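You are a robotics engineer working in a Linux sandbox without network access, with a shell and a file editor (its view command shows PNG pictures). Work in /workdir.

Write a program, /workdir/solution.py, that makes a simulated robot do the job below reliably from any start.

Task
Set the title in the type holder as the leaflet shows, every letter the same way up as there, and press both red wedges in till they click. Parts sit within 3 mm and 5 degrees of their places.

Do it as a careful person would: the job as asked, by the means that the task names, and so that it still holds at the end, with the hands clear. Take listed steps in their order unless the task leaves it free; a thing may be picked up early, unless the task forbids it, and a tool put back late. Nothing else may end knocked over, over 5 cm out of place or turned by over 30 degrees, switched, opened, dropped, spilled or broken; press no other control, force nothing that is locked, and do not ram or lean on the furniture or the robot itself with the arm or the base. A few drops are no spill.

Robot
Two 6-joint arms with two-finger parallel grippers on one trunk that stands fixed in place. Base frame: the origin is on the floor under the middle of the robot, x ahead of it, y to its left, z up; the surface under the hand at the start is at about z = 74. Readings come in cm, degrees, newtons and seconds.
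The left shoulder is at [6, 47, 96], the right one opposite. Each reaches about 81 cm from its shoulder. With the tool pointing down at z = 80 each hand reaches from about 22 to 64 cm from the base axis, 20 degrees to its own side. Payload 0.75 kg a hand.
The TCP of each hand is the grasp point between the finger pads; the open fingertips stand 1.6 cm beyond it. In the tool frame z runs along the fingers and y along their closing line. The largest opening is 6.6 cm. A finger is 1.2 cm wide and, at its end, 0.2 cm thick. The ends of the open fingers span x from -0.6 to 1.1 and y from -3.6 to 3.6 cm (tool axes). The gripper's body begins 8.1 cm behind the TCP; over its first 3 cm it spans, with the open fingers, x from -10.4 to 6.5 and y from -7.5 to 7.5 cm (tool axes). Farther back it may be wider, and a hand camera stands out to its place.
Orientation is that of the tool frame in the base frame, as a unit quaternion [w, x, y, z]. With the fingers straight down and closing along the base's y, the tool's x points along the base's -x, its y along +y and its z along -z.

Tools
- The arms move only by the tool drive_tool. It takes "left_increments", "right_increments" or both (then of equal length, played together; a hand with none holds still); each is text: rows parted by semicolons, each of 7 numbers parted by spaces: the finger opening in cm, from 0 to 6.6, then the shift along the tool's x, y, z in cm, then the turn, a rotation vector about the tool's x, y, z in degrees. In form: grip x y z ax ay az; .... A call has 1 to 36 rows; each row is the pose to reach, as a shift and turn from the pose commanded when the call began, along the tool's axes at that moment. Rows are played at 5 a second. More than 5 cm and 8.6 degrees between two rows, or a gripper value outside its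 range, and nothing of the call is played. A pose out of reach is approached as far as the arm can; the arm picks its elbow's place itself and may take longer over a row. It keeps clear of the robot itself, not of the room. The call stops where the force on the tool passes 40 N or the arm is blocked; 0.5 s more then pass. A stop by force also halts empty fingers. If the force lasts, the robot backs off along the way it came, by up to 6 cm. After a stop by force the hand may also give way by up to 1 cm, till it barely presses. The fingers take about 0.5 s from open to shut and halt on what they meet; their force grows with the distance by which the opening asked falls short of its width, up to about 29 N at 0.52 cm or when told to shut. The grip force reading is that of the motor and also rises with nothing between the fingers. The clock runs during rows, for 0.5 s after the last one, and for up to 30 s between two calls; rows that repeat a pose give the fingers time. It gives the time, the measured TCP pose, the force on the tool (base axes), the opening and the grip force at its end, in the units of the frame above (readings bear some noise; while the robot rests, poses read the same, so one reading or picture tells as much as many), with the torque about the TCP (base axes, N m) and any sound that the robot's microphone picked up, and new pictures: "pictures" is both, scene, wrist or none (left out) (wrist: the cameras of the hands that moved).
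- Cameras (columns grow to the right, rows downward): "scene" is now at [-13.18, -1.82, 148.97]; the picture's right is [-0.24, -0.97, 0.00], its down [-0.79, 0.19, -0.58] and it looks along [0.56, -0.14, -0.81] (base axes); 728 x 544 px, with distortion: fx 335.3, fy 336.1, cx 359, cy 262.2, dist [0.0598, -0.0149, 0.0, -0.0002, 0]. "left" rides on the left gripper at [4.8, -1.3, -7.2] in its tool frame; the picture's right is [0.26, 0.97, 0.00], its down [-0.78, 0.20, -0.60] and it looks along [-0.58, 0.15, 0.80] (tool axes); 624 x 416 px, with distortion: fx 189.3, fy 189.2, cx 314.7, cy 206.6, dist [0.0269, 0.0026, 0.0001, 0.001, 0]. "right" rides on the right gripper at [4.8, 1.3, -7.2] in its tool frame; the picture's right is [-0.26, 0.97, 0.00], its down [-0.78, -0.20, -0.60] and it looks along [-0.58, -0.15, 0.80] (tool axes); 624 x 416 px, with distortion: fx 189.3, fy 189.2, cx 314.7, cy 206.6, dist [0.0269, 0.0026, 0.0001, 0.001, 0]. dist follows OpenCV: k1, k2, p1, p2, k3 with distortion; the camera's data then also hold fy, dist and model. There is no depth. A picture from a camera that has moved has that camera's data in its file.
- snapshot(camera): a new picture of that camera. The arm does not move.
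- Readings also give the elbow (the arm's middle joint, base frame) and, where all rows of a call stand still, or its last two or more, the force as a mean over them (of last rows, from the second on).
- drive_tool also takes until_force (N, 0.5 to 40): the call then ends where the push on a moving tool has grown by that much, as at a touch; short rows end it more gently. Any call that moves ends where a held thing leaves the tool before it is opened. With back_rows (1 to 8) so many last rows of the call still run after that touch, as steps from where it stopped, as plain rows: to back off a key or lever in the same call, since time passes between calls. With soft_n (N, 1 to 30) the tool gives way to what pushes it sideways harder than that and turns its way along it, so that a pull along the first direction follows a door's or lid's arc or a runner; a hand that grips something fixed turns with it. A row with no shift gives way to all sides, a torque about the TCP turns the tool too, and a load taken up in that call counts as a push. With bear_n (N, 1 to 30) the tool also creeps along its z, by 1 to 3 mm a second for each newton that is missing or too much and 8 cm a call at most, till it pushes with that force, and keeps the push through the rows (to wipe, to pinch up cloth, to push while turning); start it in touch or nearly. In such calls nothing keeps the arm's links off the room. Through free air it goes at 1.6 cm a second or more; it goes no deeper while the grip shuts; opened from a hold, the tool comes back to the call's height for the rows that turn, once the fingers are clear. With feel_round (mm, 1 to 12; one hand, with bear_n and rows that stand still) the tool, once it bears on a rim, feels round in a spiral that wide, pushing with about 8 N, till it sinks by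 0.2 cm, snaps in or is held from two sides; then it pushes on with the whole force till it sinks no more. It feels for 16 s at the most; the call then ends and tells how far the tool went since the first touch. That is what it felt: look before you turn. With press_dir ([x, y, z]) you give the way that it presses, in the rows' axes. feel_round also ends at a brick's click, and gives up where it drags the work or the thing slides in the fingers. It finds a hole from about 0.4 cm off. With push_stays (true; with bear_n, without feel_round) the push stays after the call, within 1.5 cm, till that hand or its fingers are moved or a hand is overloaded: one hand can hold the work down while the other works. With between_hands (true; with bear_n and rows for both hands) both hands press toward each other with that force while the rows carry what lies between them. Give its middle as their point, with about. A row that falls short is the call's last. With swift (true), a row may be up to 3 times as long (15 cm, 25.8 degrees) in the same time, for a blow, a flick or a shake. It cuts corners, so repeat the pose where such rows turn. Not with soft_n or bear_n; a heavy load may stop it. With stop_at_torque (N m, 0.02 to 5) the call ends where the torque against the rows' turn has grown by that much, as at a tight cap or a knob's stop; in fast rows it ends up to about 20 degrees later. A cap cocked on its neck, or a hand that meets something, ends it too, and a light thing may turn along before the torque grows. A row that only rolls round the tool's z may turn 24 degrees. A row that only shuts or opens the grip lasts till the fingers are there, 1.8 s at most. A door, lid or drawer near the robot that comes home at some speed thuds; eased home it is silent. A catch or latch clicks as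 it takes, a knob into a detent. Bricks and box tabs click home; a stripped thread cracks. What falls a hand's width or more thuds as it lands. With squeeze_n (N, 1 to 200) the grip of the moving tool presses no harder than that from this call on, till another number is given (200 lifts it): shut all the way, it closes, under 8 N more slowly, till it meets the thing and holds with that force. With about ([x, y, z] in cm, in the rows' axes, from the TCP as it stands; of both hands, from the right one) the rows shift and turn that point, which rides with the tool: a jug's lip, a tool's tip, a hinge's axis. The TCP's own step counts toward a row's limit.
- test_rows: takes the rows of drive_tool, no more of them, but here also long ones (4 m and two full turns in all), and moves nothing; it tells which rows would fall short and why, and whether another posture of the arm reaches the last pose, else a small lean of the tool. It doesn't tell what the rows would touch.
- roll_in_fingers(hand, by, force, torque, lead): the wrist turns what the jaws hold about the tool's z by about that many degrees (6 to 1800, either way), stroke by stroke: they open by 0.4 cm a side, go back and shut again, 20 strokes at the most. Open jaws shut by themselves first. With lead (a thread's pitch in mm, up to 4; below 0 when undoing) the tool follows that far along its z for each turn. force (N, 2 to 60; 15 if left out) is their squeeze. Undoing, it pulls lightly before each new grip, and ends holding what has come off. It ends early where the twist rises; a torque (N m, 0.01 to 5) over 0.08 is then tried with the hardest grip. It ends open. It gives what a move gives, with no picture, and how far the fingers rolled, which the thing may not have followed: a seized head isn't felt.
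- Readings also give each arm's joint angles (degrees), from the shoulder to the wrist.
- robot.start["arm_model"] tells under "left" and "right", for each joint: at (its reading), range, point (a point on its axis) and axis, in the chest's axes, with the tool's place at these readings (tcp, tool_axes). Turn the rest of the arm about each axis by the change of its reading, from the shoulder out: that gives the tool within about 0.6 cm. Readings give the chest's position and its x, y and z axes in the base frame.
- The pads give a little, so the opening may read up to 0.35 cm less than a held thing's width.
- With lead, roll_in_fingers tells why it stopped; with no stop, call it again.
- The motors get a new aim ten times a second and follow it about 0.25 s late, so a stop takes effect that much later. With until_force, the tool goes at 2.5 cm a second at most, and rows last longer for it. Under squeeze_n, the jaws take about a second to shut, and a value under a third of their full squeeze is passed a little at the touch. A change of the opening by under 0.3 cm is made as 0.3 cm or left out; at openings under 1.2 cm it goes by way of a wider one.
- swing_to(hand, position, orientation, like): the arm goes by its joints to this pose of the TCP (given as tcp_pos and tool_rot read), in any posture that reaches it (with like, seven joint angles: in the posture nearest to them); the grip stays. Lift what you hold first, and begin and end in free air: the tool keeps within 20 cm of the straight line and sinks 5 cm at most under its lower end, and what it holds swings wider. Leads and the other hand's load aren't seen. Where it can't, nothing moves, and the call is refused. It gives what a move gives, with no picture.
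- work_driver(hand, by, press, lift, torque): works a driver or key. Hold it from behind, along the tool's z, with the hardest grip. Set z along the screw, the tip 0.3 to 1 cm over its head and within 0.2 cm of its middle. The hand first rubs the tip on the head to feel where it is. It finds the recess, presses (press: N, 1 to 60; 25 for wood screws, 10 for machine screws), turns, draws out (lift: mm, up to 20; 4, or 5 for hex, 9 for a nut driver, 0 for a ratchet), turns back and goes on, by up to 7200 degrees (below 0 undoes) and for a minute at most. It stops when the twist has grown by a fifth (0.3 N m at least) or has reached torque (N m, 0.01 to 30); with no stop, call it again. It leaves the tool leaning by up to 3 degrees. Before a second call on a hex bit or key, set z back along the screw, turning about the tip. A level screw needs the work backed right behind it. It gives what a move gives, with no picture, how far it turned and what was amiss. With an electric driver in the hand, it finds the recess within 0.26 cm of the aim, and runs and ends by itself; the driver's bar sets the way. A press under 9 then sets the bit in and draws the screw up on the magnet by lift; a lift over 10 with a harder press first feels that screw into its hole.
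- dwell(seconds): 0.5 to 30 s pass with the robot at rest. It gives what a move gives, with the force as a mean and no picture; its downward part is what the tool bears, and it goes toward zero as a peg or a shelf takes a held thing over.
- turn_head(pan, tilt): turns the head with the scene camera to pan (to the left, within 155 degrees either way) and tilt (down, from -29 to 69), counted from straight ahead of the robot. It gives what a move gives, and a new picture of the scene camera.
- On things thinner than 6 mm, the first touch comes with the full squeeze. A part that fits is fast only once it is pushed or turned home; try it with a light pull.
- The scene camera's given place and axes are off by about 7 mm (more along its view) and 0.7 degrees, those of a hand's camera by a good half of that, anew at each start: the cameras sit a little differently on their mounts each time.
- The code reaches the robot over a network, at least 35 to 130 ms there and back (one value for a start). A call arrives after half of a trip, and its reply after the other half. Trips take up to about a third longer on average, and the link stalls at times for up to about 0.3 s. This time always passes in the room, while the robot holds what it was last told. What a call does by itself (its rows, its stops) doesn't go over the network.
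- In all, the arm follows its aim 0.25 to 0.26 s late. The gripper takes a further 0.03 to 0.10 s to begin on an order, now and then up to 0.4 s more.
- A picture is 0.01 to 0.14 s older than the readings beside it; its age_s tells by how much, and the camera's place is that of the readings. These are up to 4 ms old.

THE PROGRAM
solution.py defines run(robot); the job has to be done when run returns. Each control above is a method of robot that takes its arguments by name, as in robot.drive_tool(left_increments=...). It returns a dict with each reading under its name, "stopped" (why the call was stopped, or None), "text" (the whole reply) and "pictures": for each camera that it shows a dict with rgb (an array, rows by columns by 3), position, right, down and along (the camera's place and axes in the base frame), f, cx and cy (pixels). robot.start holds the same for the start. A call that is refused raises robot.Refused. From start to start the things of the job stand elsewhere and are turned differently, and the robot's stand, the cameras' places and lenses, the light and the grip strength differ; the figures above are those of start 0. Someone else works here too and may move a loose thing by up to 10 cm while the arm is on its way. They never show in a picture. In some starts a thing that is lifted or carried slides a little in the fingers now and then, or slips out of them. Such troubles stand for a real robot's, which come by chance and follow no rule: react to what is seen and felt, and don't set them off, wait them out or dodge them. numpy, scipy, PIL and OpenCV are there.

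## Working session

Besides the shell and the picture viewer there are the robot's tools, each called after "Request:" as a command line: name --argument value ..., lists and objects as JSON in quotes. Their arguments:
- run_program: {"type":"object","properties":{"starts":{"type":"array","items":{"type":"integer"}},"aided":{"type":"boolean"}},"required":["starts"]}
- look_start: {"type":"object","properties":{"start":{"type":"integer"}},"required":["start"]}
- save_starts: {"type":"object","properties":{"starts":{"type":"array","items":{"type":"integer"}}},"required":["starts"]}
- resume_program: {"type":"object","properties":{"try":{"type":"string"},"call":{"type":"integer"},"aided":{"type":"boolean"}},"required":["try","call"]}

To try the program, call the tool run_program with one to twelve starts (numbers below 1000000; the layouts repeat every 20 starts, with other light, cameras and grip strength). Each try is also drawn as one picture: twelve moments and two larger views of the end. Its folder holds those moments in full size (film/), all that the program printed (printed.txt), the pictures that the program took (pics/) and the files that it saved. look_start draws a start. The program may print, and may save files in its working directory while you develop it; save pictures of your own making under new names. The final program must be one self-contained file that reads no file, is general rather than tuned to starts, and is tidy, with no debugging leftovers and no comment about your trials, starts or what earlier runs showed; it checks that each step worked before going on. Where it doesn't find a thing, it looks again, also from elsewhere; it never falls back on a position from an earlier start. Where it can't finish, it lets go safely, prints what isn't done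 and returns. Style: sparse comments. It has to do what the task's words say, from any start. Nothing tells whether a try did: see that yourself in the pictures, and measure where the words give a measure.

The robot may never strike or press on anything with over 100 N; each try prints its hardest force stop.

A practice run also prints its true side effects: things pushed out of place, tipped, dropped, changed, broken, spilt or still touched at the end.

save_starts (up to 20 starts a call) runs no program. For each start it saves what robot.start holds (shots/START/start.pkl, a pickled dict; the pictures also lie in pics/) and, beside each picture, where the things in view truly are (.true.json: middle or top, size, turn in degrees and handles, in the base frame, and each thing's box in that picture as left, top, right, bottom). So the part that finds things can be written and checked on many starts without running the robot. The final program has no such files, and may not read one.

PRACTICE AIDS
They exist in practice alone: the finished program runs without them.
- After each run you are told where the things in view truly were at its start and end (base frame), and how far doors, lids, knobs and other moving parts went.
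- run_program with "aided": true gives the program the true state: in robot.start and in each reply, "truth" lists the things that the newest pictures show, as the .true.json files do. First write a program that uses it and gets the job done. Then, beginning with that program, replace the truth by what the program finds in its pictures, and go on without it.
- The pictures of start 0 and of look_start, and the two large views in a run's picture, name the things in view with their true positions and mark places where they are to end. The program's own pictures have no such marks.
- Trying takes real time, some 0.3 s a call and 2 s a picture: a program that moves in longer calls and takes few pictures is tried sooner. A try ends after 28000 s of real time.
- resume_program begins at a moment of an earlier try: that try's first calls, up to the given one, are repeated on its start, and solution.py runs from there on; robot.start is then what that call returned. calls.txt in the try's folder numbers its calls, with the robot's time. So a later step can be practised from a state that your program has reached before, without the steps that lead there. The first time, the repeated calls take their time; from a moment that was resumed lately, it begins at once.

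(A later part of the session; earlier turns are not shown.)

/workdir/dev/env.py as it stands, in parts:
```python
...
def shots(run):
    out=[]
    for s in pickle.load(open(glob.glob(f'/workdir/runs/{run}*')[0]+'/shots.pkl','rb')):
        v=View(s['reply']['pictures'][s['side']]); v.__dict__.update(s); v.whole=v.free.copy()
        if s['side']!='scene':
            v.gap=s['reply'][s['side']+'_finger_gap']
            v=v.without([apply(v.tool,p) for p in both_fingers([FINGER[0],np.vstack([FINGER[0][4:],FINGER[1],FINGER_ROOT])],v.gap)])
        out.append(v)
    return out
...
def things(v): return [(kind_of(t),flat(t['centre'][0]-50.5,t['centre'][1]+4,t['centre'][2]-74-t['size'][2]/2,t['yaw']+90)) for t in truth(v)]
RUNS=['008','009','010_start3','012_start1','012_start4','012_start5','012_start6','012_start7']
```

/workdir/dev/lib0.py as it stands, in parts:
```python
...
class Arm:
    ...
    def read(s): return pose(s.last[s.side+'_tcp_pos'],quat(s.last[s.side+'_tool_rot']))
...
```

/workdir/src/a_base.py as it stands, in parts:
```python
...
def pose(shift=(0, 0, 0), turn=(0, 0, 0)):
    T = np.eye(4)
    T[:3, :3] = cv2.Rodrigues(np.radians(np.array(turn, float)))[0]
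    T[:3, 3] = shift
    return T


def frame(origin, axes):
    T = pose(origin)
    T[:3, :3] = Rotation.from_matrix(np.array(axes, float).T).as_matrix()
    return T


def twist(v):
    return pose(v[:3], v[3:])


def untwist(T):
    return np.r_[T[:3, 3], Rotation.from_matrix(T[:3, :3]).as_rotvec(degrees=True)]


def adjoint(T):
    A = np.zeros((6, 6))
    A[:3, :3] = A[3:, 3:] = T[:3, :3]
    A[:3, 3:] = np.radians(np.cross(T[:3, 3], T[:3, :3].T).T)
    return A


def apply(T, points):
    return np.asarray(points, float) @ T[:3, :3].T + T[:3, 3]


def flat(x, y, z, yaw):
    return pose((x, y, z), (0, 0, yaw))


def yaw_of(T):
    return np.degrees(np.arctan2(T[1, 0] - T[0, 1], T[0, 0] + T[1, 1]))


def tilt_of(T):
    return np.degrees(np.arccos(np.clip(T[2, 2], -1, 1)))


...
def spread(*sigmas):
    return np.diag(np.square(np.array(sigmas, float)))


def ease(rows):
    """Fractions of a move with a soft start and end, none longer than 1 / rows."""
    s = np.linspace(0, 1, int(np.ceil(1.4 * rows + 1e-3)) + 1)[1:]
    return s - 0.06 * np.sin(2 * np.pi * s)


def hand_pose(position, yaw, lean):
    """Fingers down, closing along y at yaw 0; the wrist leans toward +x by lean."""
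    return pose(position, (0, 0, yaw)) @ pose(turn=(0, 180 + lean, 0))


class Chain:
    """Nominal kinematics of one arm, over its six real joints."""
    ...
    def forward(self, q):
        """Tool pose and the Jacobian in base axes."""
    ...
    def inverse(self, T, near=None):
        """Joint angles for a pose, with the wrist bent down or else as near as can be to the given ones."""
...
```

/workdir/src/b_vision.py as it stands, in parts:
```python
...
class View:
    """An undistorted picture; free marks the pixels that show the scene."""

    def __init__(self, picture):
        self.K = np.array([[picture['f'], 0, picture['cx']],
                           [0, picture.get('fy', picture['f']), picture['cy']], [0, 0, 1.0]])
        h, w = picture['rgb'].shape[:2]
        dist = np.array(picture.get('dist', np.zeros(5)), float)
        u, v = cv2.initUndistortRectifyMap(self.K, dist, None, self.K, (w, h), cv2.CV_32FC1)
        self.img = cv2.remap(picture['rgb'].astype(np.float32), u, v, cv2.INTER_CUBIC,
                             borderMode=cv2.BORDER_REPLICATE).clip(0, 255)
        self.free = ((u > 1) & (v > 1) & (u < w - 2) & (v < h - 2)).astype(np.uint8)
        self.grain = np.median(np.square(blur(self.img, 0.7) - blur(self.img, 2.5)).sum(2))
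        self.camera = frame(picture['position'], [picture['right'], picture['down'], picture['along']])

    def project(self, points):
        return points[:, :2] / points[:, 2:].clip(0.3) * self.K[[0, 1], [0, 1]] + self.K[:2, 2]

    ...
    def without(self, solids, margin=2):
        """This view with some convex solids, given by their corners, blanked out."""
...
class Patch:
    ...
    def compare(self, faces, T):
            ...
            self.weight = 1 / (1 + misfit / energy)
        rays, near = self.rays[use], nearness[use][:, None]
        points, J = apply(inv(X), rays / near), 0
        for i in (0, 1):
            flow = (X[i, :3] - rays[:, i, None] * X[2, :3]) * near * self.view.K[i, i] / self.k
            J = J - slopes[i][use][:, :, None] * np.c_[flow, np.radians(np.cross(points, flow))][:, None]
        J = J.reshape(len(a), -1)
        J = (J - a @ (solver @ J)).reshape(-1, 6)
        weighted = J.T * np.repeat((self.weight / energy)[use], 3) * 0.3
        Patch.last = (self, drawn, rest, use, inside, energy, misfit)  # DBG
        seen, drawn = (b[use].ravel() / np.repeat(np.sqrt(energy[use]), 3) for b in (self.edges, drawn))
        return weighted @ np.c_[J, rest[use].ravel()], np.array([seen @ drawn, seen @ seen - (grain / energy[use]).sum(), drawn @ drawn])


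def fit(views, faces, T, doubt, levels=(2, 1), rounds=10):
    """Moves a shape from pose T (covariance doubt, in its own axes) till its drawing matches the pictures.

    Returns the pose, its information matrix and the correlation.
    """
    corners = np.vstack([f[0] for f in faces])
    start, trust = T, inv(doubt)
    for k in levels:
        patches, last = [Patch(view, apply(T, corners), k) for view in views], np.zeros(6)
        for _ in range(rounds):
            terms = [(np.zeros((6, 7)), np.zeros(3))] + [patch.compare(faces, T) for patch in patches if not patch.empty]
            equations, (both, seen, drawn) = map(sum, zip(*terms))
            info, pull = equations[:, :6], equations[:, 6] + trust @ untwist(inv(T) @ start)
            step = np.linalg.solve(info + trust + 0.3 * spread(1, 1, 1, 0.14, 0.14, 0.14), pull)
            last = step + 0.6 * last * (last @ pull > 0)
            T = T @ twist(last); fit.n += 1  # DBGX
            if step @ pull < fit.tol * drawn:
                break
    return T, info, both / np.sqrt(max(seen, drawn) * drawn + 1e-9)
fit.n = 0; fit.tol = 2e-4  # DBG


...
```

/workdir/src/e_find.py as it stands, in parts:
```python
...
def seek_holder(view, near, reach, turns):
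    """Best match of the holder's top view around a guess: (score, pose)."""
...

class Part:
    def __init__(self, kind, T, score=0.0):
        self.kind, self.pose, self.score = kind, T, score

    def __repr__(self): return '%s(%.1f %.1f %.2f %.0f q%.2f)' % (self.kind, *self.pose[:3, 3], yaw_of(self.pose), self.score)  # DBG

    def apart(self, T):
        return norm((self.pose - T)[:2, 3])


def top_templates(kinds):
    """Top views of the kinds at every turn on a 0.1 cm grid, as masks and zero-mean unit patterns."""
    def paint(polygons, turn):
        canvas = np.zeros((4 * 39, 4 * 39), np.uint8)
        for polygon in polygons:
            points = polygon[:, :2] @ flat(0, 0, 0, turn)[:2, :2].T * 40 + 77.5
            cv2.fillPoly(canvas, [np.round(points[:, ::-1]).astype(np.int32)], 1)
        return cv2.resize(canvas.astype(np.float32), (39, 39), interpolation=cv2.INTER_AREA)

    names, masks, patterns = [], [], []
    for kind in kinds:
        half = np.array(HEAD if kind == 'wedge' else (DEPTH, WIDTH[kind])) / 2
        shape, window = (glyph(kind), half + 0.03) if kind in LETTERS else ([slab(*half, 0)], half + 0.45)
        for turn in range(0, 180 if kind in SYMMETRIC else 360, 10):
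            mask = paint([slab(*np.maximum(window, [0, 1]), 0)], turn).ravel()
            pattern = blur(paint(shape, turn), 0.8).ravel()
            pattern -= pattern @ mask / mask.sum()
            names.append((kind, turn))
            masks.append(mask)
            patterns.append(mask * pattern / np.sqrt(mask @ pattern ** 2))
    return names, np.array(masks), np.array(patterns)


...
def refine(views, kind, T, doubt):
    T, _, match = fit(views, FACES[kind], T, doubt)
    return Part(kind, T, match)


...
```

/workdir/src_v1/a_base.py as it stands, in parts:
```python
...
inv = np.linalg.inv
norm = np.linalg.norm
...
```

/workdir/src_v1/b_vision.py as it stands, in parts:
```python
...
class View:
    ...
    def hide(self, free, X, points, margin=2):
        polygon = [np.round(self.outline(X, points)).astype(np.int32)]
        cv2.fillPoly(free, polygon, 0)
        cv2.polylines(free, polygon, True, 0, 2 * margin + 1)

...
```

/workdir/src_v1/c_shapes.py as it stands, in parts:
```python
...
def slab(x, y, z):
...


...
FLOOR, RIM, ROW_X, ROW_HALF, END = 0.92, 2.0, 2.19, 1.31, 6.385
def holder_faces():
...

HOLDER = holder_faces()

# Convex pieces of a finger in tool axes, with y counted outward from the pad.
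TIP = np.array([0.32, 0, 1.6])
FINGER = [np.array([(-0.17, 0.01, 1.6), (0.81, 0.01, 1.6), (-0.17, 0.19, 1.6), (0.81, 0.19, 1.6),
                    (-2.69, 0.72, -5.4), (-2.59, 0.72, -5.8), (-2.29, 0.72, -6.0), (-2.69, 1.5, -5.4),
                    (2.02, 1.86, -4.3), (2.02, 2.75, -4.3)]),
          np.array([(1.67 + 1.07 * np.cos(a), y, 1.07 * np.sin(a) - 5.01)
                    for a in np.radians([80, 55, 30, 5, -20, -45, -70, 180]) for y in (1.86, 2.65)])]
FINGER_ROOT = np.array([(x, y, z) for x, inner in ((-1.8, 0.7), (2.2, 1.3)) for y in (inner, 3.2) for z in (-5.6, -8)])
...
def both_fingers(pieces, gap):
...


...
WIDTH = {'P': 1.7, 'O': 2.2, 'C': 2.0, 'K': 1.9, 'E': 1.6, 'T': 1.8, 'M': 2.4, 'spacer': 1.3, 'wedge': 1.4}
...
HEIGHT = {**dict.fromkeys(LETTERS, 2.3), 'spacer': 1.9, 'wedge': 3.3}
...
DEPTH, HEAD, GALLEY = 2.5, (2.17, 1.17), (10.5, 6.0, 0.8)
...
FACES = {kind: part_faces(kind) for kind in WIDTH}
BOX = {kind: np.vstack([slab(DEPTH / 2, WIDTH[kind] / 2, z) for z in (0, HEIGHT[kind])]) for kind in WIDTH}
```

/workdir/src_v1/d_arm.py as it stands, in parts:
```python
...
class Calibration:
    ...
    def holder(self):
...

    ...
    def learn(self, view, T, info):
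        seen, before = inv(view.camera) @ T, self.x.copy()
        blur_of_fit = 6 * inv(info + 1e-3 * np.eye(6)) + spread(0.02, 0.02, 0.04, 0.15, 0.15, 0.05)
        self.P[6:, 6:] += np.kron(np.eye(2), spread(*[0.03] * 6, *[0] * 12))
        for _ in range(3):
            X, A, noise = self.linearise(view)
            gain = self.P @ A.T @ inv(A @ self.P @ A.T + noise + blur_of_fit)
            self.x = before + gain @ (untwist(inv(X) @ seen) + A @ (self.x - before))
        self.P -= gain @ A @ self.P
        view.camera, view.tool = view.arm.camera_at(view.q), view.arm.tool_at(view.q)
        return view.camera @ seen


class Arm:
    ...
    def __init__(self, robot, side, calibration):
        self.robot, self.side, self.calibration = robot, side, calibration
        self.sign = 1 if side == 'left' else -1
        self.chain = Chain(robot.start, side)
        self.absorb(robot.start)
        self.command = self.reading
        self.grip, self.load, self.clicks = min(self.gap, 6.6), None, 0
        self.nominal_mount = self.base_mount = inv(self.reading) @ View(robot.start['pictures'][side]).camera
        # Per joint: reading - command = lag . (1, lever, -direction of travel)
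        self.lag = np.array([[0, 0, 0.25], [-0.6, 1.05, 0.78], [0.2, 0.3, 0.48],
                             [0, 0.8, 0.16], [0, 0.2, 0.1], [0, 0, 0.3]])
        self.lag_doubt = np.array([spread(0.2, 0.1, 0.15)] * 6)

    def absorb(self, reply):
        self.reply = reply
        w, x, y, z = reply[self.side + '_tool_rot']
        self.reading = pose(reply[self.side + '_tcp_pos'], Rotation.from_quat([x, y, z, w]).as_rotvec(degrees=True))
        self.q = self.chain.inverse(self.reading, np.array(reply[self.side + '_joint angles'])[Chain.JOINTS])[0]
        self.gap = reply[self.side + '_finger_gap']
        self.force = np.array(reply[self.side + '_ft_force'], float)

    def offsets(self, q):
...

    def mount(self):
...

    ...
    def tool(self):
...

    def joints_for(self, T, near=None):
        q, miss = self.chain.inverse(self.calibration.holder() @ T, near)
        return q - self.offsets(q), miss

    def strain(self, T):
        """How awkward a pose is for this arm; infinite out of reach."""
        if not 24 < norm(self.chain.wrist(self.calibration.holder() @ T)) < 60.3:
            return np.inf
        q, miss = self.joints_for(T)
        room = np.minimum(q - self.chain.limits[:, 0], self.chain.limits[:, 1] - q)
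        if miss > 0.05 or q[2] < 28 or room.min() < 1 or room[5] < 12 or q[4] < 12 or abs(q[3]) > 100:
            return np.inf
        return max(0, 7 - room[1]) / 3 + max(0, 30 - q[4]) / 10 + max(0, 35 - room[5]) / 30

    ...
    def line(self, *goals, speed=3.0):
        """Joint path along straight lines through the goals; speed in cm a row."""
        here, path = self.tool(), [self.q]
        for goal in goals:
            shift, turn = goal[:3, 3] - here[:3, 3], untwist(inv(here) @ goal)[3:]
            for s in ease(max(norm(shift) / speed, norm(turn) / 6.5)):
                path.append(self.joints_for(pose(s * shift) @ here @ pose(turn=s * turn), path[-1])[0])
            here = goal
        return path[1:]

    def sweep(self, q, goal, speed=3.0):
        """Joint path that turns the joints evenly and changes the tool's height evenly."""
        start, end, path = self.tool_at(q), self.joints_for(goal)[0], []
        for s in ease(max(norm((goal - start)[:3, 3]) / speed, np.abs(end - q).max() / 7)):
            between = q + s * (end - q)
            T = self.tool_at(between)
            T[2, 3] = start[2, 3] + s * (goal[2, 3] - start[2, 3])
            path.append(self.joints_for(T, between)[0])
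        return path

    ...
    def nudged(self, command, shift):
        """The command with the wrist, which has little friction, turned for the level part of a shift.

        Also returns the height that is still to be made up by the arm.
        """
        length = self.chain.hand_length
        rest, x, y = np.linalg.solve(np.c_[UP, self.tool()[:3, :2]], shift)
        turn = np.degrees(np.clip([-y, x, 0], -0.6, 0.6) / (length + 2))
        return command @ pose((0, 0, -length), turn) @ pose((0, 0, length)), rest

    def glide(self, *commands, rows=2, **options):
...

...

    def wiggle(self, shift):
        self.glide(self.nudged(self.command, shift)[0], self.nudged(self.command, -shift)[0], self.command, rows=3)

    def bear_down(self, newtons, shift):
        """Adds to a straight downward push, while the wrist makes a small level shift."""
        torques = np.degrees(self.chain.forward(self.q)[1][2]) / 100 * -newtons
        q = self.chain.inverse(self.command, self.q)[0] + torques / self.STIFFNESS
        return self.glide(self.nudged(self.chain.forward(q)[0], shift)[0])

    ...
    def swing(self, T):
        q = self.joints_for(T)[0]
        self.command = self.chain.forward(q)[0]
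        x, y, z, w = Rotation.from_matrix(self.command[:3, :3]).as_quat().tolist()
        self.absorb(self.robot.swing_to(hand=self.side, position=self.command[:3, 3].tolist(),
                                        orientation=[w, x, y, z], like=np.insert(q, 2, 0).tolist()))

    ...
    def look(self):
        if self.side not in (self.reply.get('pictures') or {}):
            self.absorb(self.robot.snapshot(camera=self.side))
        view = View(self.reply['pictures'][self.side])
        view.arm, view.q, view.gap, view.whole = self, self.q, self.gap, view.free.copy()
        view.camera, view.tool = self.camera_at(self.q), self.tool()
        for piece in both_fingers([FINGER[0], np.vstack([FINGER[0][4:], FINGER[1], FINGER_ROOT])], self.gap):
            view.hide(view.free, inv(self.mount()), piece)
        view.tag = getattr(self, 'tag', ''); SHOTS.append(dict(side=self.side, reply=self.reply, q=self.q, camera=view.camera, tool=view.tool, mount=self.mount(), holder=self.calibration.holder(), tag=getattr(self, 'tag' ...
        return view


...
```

View /workdir/v/a.png

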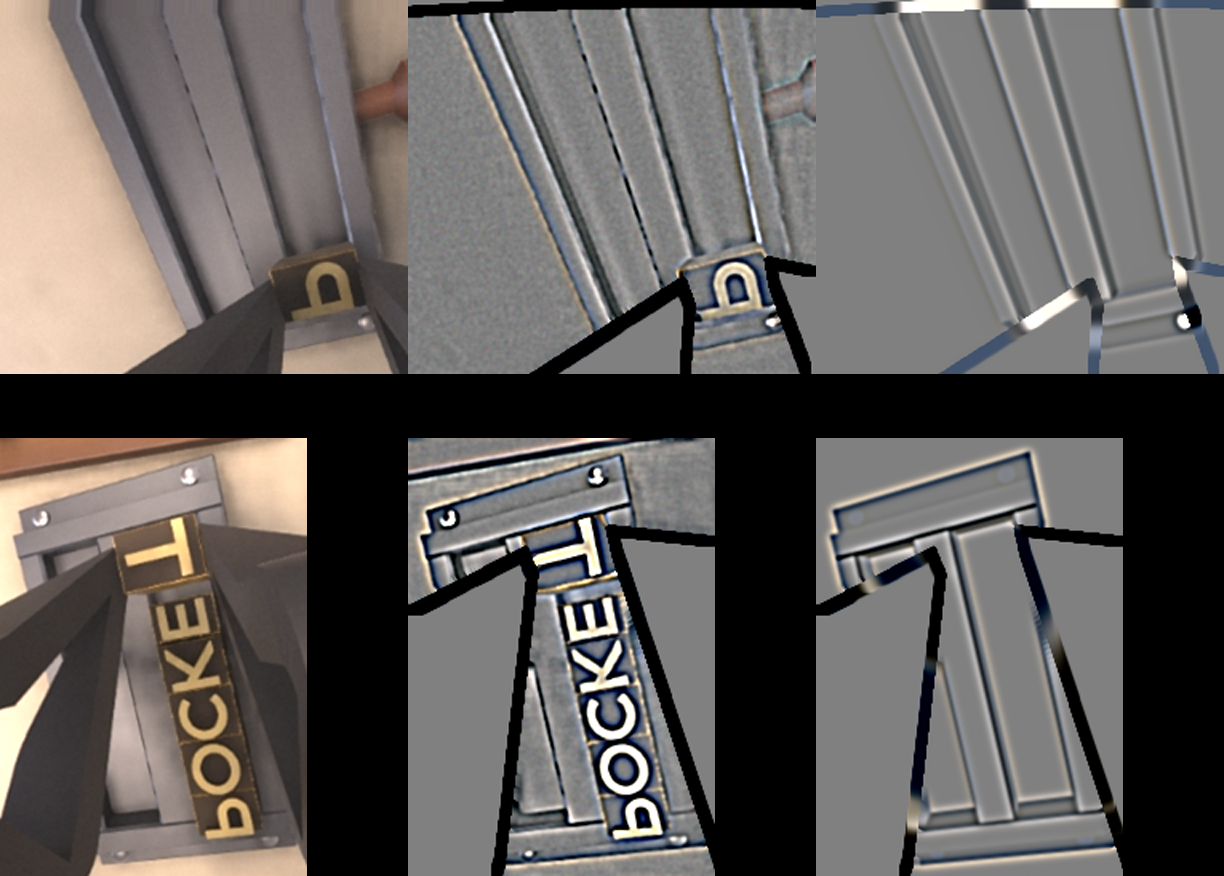

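```bash
cd /workdir && cat > dev/col.py <<'E'
exec(open('dev/env.py').read())
ring=np.array([(2*np.cos(a),2*np.sin(a),0) for a in np.arange(0,6.28,.2)])
for run in RUNS[1:]:
    acc={}
    for v in shots(run):
        if v.side=='scene' or v.tag[:4] not in('pick','surv','put '): continue
        def add(key,P):
            uv=v.project(apply(inv(v.camera),P)).round().astype(int); ok=(uv>0).all(1)&(uv<[624,416]).all(1); uv=uv[ok]; uv=uv[v.free[uv[:,1],uv[:,0]]>0]
            if len(uv)>len(P)/3:
                r,g,b=np.log(v.img[uv[:,1],uv[:,0]]+8).T; acc.setdefault((v.side[0],key),[]).append([np.median(r-g),np.median(g-b),np.median(g)])
        for k,T in things(v):
            if norm((T-v.camera)[:2,3])<9 and T[2,3]<1.1 and not(abs(T[0,3])<5 and abs(T[1,3])<9):
                add('gal' if T[2,3]>.5 else 'tab',apply(T,ring))
                if k in('spacer','wedge'): add(k,apply(T,slab(.5,.2,HEIGHT[k])))
        add('hold',np.array([[0,y,2] for y in range(-6,7)]))
    print(run[-6:])
    for s in 'rl': print('  ',s,' '.join('%s %s±%.2f'%(k[1],np.median(a,0),np.ptp(np.percentile(np.array(a)[:,0],[3,97]))/2) for k,a in sorted(acc.items()) if k[0]==s))
E
OMP_NUM_THREADS=1 python3 dev/col.py
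```

```text
009
   r gal [0.31 0.24 4.26]±0.02 hold [ 0.05 -0.01  4.56]±0.00 tab [0.13 0.14 4.66]±0.00 wedge [0.91 0.02 4.21]±0.02
   l gal [0.29 0.21 4.36]±0.06 hold [ 0.05 -0.    4.66]±0.00 spacer [0.06 0.01 4.88]±0.01 tab [0.14 0.14 4.89]±0.00 wedge [ 0.92 -0.04  4.18]±0.02
start3
   r gal [0.29 0.2  4.14]±0.06 hold [0.07 0.   4.49]±0.02 spacer [ 0.07 -0.01  4.62]±0.01 tab [0.15 0.14 4.85]±0.00 wedge [ 0.89 -0.03  3.96]±0.06
   l gal [0.31 0.21 4.4 ]±0.04 hold [0.09 0.03 4.68]±0.00 spacer [ 0.08 -0.01  5.01]±0.01 tab [0.15 0.13 5.14]±0.00 wedge [ 0.9  -0.03  4.19]±0.05
start1
   r gal [0.27 0.18 4.26]±0.04 hold [ 0.05 -0.03  4.68]±0.07 spacer [ 0.06 -0.02  4.76]±0.01 tab [0.13 0.12 4.79]±0.01 wedge [ 0.84 -0.04  4.15]±0.11
   l gal [0.26 0.17 4.28]±0.03 hold [ 0.03 -0.05  4.52]±0.00 spacer [0.06 0.   4.95]±0.01 tab [0.12 0.13 4.81]±0.01 wedge [ 0.78 -0.01  4.18]±0.07
start4
   r gal [0.31 0.21 4.32]±0.02 hold [0.07 0.01 4.54]±0.01 tab [0.14 0.14 4.83]±0.01 wedge [0.79 0.02 4.23]±0.00
   l gal [0.26 0.18 4.44]±0.04 hold [ 0.02 -0.01  4.57]±0.01 spacer [ 0.04 -0.01  5.06]±0.01 tab [0.09 0.12 5.12]±0.00 wedge [0.83 0.   4.17]±0.04
start5
   r gal [0.32 0.23 4.15]±0.03 hold [0.1  0.03 4.43]±0.01 tab [0.17 0.17 4.39]±0.01 wedge [0.91 0.02 4.06]±0.00
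   l gal [0.35 0.24 4.27]±0.03 hold [0.13 0.05 4.67]±0.01 spacer [0.14 0.05 4.95]±0.00 wedge [1.01 0.02 4.09]±0.01
start6
   r gal [0.3  0.22 4.47]±0.04 hold [ 0.04 -0.03  4.61]±0.03 spacer [0.08 0.02 4.98]±0.01 tab [0.14 0.16 4.91]±0.00 wedge [ 0.81 -0.03  4.16]±0.12
   l gal [0.3  0.22 4.58]±0.03 hold [0.09 0.04 4.82]±0.02 spacer [0.08 0.04 5.22]±0.01 tab [0.14 0.16 5.08]±0.00 wedge [0.92 0.01 4.33]±0.13
start7
   r gal [0.33 0.25 4.32]±0.04 wedge [0.92 0.04 4.16]±0.05
   l 
```

```bash
cd /workdir && python3 - <<'E'
def sub(path,*pairs):
    s=open(path).read()
    for a,b in pairs:
        assert a in s,(path,a)
        s=s.replace(a,b)
    open(path,'w').write(s)
sub('src/b_vision.py',
 ("[use], 3) * 0.3\n","[use], 3) * 0.015\n"),
 ("0.3 * spread(1, 1, 1, 0.14, 0.14, 0.14)","0.015 * spread(1, 1, 1, 0.14, 0.14, 0.14)"),
 ("T = T @ twist(last); fit.n += 1  # DBGX","T = T @ twist(last)"),
 ("fit.tol * drawn","1e-5 * drawn"),("fit.n = 0; fit.tol = 2e-4  # DBG\n",""),
 ("def __init__(self, picture):","def __init__(self, picture, gains=1):"),
 ("cv2.remap(picture['rgb'].astype(np.float32), u, v","cv2.remap((picture['rgb'] * gains).astype(np.float32), u, v"))
sub('src/a_base.py',
 ("def ease(rows):",'''def doubt_in(T, axes, *sigmas):
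    """Covariance of pose T, from standard deviations along and about the axes of another frame."""
    A = adjoint(inv(T) @ axes)
    return A @ spread(*sigmas) @ A.T


def ease(rows):'''))
sub('src/d_arm.py',
 ("blur_of_fit = 6 * inv(info + 1e-3 * np.eye(6))","blur_of_fit = inv(info + 1e-3 * np.eye(6))"),
 ("np.array(reply[self.side + '_joint angles'])[Chain.JOINTS])[0]","np.array(reply[self.side + '_joint angles'])[Chain.JOINTS])"),
 ("""        q, miss = self.chain.inverse(self.calibration.holder() @ T, near)
        return q - self.offsets(q), miss""","""        q = self.chain.inverse(self.calibration.holder() @ T, near)
        return q - self.offsets(q)"""),
 ("q, miss = self.joints_for(T)","q = self.joints_for(T)"),("if miss > 0.05 or q[2] < 28","if q[2] < 28"),
 ("path[-1])[0])","path[-1]))"),("self.joints_for(goal)[0]","self.joints_for(goal)"),("self.joints_for(T, between)[0]","self.joints_for(T, between)"),
 ("q = self.joints_for(T)[0]","q = self.joints_for(T)"),
 ("""        q = self.chain.inverse(self.command, self.q)[0] + torques / self.STIFFNESS
        return self.glide(self.nudged(self.chain.forward(q)[0], shift)[0])""",
  """        before, after = (self.chain.forward(self.q + step)[0] for step in (0, torques / self.STIFFNESS))
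        return self.glide(self.nudged(after @ inv(before) @ self.command, shift)[0])"""),
 ("""    def wiggle(self, shift):
        self.glide(self.nudged(self.command, shift)[0], self.nudged(self.command, -shift)[0], self.command, rows=3)""",
  """    def wiggle(self, middle, sway):
        self.glide(*(self.nudged(self.command, middle + s * sway)[0] for s in (1, -1, 0)), rows=3)"""),
 ("np.clip([-y, x, 0], -0.6, 0.6)","np.clip([-y, x, 0], -0.9, 0.9)"),
 ("self.grip, self.load, self.clicks = min(self.gap, 6.6), None, 0","self.grip, self.load, self.clicks, self.gains = min(self.gap, 6.6), None, 0, np.ones(3)"),
 ("View(self.reply['pictures'][self.side])","View(self.reply['pictures'][self.side], self.gains)"),
 ("view.arm, view.q, view.gap, view.whole = self, self.q, self.gap, view.free.copy()","view.arm, view.q, view.gap, view.whole = self, self.q, self.gap, view.free"),
 ("""        for piece in both_fingers([FINGER[0], np.vstack([FINGER[0][4:], FINGER[1], FINGER_ROOT])], self.gap):
            view.hide(view.free, inv(self.mount()), piece)
""","""        pieces = both_fingers([FINGER[0], np.vstack([FINGER[0][4:], FINGER[1], FINGER_ROOT])], self.gap)
"""),
 ("mount=self.mount(), holder","gains=self.gains, mount=self.mount(), holder"),
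 ("""tag=getattr(self, 'tag', '')))  # DBG
        return view""","""tag=getattr(self, 'tag', '')))  # DBG
        return view.without([apply(view.tool, piece) for piece in pieces])"""))
sub('src/c_shapes.py',
 ("HOLDER = holder_faces()\n",'''HOLDER = holder_faces()


def holder_height(x, y):
    in_row = (np.abs(np.abs(x) - ROW_X) < ROW_HALF) & (np.abs(y) < END)
    walled = (np.abs(x) < 4.49) & (np.abs(y) < 7.5) & ~in_row | (x > 4) & (x < 11.5) & (np.abs(y) < 1)
    return np.where(walled, RIM, FLOOR * ((np.abs(x) < 4.76) & (np.abs(y) < 9)))

'''),
 ("BOX = {kind: np.vstack([slab(DEPTH / 2, WIDTH[kind] / 2, z) for z in (0, HEIGHT[kind])]) for kind in WIDTH}\n",
  '''BOX = {kind: np.vstack([slab(DEPTH / 2, WIDTH[kind] / 2, z) for z in (0, HEIGHT[kind])]) for kind in WIDTH}

# The ways a part can rest: upright, on one of its four sides, on its head.
STANCES = [pose(turn=turn) for turn in ((0, 0, 0), (90, 0, 0), (-90, 0, 0), (0, 90, 0), (0, -90, 0), (180, 0, 0))]


class Part:
    def __init__(self, kind, T, score=0.0):
        self.kind, self.pose, self.score = kind, T, score
        self.corners = apply(T, BOX[kind])
        self.middle = self.corners.mean(0)
        self.stance = max(STANCES, key=lambda stance: stance[2, :3] @ T[2, :3])
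        self.upright = tilt_of(T) < 8

    def __repr__(self): return '%s(%.1f %.1f %.2f %.0f%s q%.2f)' % (self.kind, *self.middle[:2], self.corners[:, 2].min(), yaw_of(self.pose @ inv(self.stance)), '' if self.upright else ' up%s' % self.pose[2, :3], self.score)  # DBG

    def apart(self, point):
        return norm(self.middle[:2] - point[:2])

    def on_holder(self):
        return abs(self.middle[0]) < 5.2 and abs(self.middle[1]) < 9.5


def resting(kind, stance, x, y, z, yaw):
    """Pose of a part that rests at height z with its middle over x, y."""
    corners = apply(stance, BOX[kind])
    return flat(x, y, z, yaw) @ pose(-np.r_[corners.mean(0)[:2], corners[:, 2].min()]) @ stance
'''))
s=open('src/e_find.py').read()
i=s.index('class Part:'); j=s.index('def top_templates')
s=s[:i]+'''def first_sight(view):
    """The holder's pose in a view whose camera is known only roughly, as fit() gives it."""
    guess, fits = seek_holder(view, np.eye(4), 3.5, range(-8, 9, 2))[1], []
    steps = np.diag([0, 0, 1.2, 5, 5, 0])[1:5]
    for step in [*steps, *-steps[1:]]:
        T = seek_holder(view, guess @ twist(step), 1.5, [0])[1]
        fits.append(fit([view], HOLDER, T, spread(2, 2, 3, 15, 15, 8), levels=(2,)))
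    return fit([view], HOLDER, max(fits, key=lambda f: f[2])[0], spread(2, 2, 2, 12, 12, 8), rounds=15)


'''+s[j:]
open('src/e_find.py','w').write(s)
sub('dev/env.py',("View(s['reply']['pictures'][s['side']])","View(s['reply']['pictures'][s['side']],s.get('gains',1))"))
E
cat > dev/in1.py <<'E'
# in-hand fits: z and tilt against nominal for several priors
exec(open('dev/env.py').read())
def nominal(kind,lean,yaw):
    h={'wedge':1.95,'spacer':1.35}.get(kind,1.5); return inv(flat(0,0,h,yaw)@hand_pose((-.004*lean,0,0),0,lean)@pose(-TIP))
for run in RUNS[2:]:
  out=[]
  for v in shots(run):
    if v.side=='scene' or ' ' not in v.tag or v.reply[v.side+'_grip_force']<20: continue
    kind=v.tag.split()[1]; lean=np.degrees(np.arcsin(v.tool[2,0]))
    best=max((refine([v],kind,v.tool@nominal(kind,lean,y),doubt_in(np.eye(4),pose((0,0,1.5)),.06,.3,.25,3,.7,1)) for y in(90,-90)),key=lambda p:p.score)
    T=best.pose; d=min((untwist(inv(v.tool@nominal(kind,lean,y))@T) for y in(90,-90)),key=norm)
    out.append('%s%s %.2f/%.0f/%.2f'%(v.tag[0],kind[:2],d[2],d[3],best.score))
  print(run[-6:],' '.join(out))
E
OMP_NUM_THREADS=1 python3 dev/in1.py
```

```text
start3 pP -0.01/0/0.94 iP 0.03/-0/0.86 pO 0.03/0/0.16 iO 0.21/-1/0.88 pC 0.37/-1/0.93 iC 0.31/-0/0.76 pK 0.05/0/0.85 pK 0.01/0/0.89 pK 0.03/-0/0.90 iK 0.07/-0/0.84 pE -0.00/-0/0.93 iE 0.05/-0/0.90 pT 0.07/0/0.97 pT 0.14/0/0.98 pT 0.00/-0/0.99 iT 0.05/0/0.73 psp 0.06/-0/0.94 isp 0.02/0/0.95 pM 0.06/-1/0.87 iM 0.12/1/0.76 pE 0.11/1/0.96 iE 0.03/0/0.75 pM 0.11/1/0.81 iM 0.13/0/0.80 pO 0.10/-0/0.95 iO 0.12/-1/0.67 psp -0.10/0/0.84 isp -0.13/0/0.89
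start1 pP -0.05/1/0.88 iP 0.02/-0/0.62 pO 0.00/-0/0.19 iO -0.01/-0/0.16 pC -0.09/-1/0.86 pC 0.08/-1/0.92 pC 0.12/-0/0.93 pC 0.16/-0/0.91 iC 0.34/0/0.72 pK 0.02/-0/0.86 pK -0.00/0/0.88 pK -0.05/0/0.85 iK 0.06/-0/0.72 pE 0.17/-0/0.91 iE 0.20/0/0.84 pT -0.02/-0/0.91 pT 0.07/-1/0.94 pT 0.14/1/0.97 iT 0.07/1/0.75 iT -0.02/-0/0.76 pwe -0.00/-2/0.91 iwe 0.03/-0/0.59 iwe 0.01/0/0.53 iwe 0.00/0/0.60 iwe 0.02/0/0.55 psp -0.24/0/0.88 isp 0.01/0/0.16 pM 0.17/1/0.80 iM 0.08/2/0.70 pE 0.21/-0/0.95 iE 0.16/-0/0.80 pM 0.06/0/0.80 iM 0.13/-0/0.69 pO 0.08/0/0.95 iO 0.08/1/0.68 iO 0.05/-0/0.72 psp -0.06/0/0.94 isp -0.15/0/0.91 pwe -0.02/-0/0.74 pwe 0.05/-0/0.89 pwe -0.08/1/0.97 iwe 0.01/0/0.72 iwe 0.05/-1/0.73 iwe 0.01/-1/0.80 iwe 0.02/1/0.69
start4 pP -0.11/1/0.88 iP -0.09/0/0.60 pO -0.01/-0/0.93 iO 0.00/-1/0.87 iO 0.01/1/0.83 pC -0.09/-1/0.91 iC -0.04/-0/0.83 pK 0.04/-0/0.87 pK 0.02/-0/0.88 pK 0.03/0/0.88 iK -0.02/-0/0.77 pE -0.07/-0/0.92 pE -0.14/-1/0.97 pE 0.07/-0/0.97 pE 0.08/-0/0.97 pE -0.05/-0/0.96 iE -0.08/-0/0.82 pT -0.02/-0/0.76 iT -0.07/-0/0.66 iT -0.03/-0/0.68 iT -0.01/-0/0.69 iT -0.05/-0/0.76
start5 pP 0.16/0/0.90
start6 pP -0.06/0/0.83 iP -0.04/1/0.59 pO -0.13/-0/0.89 iO 0.05/0/0.15 pC -0.18/-1/0.84 pC -0.07/-1/0.93 pC -0.02/-0/0.94 iC -0.06/-0/0.86 pK -0.03/-0/0.89 pK -0.06/-1/0.90 pK -0.10/-0/0.86 iK -0.15/-0/0.78 pE -0.18/-0/0.92 iE -0.21/0/0.90 pT 0.09/1/0.74 iT 0.25/1/0.71 pwe -0.06/-1/0.93 iwe -0.08/0/0.78 psp -0.02/1/0.83 psp -0.16/1/0.87 psp 0.01/-0/0.11 isp 0.01/-0/0.05 pM 0.10/1/0.74 iM 0.05/1/0.58 pE -0.07/0/0.98 iE -0.24/0/0.60 pM -0.11/1/0.74 iM -0.07/1/0.63 pO 0.11/0/0.95 iO 0.13/-0/0.66 psp -0.13/0/0.96 isp -0.14/0/0.92
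start7 
```

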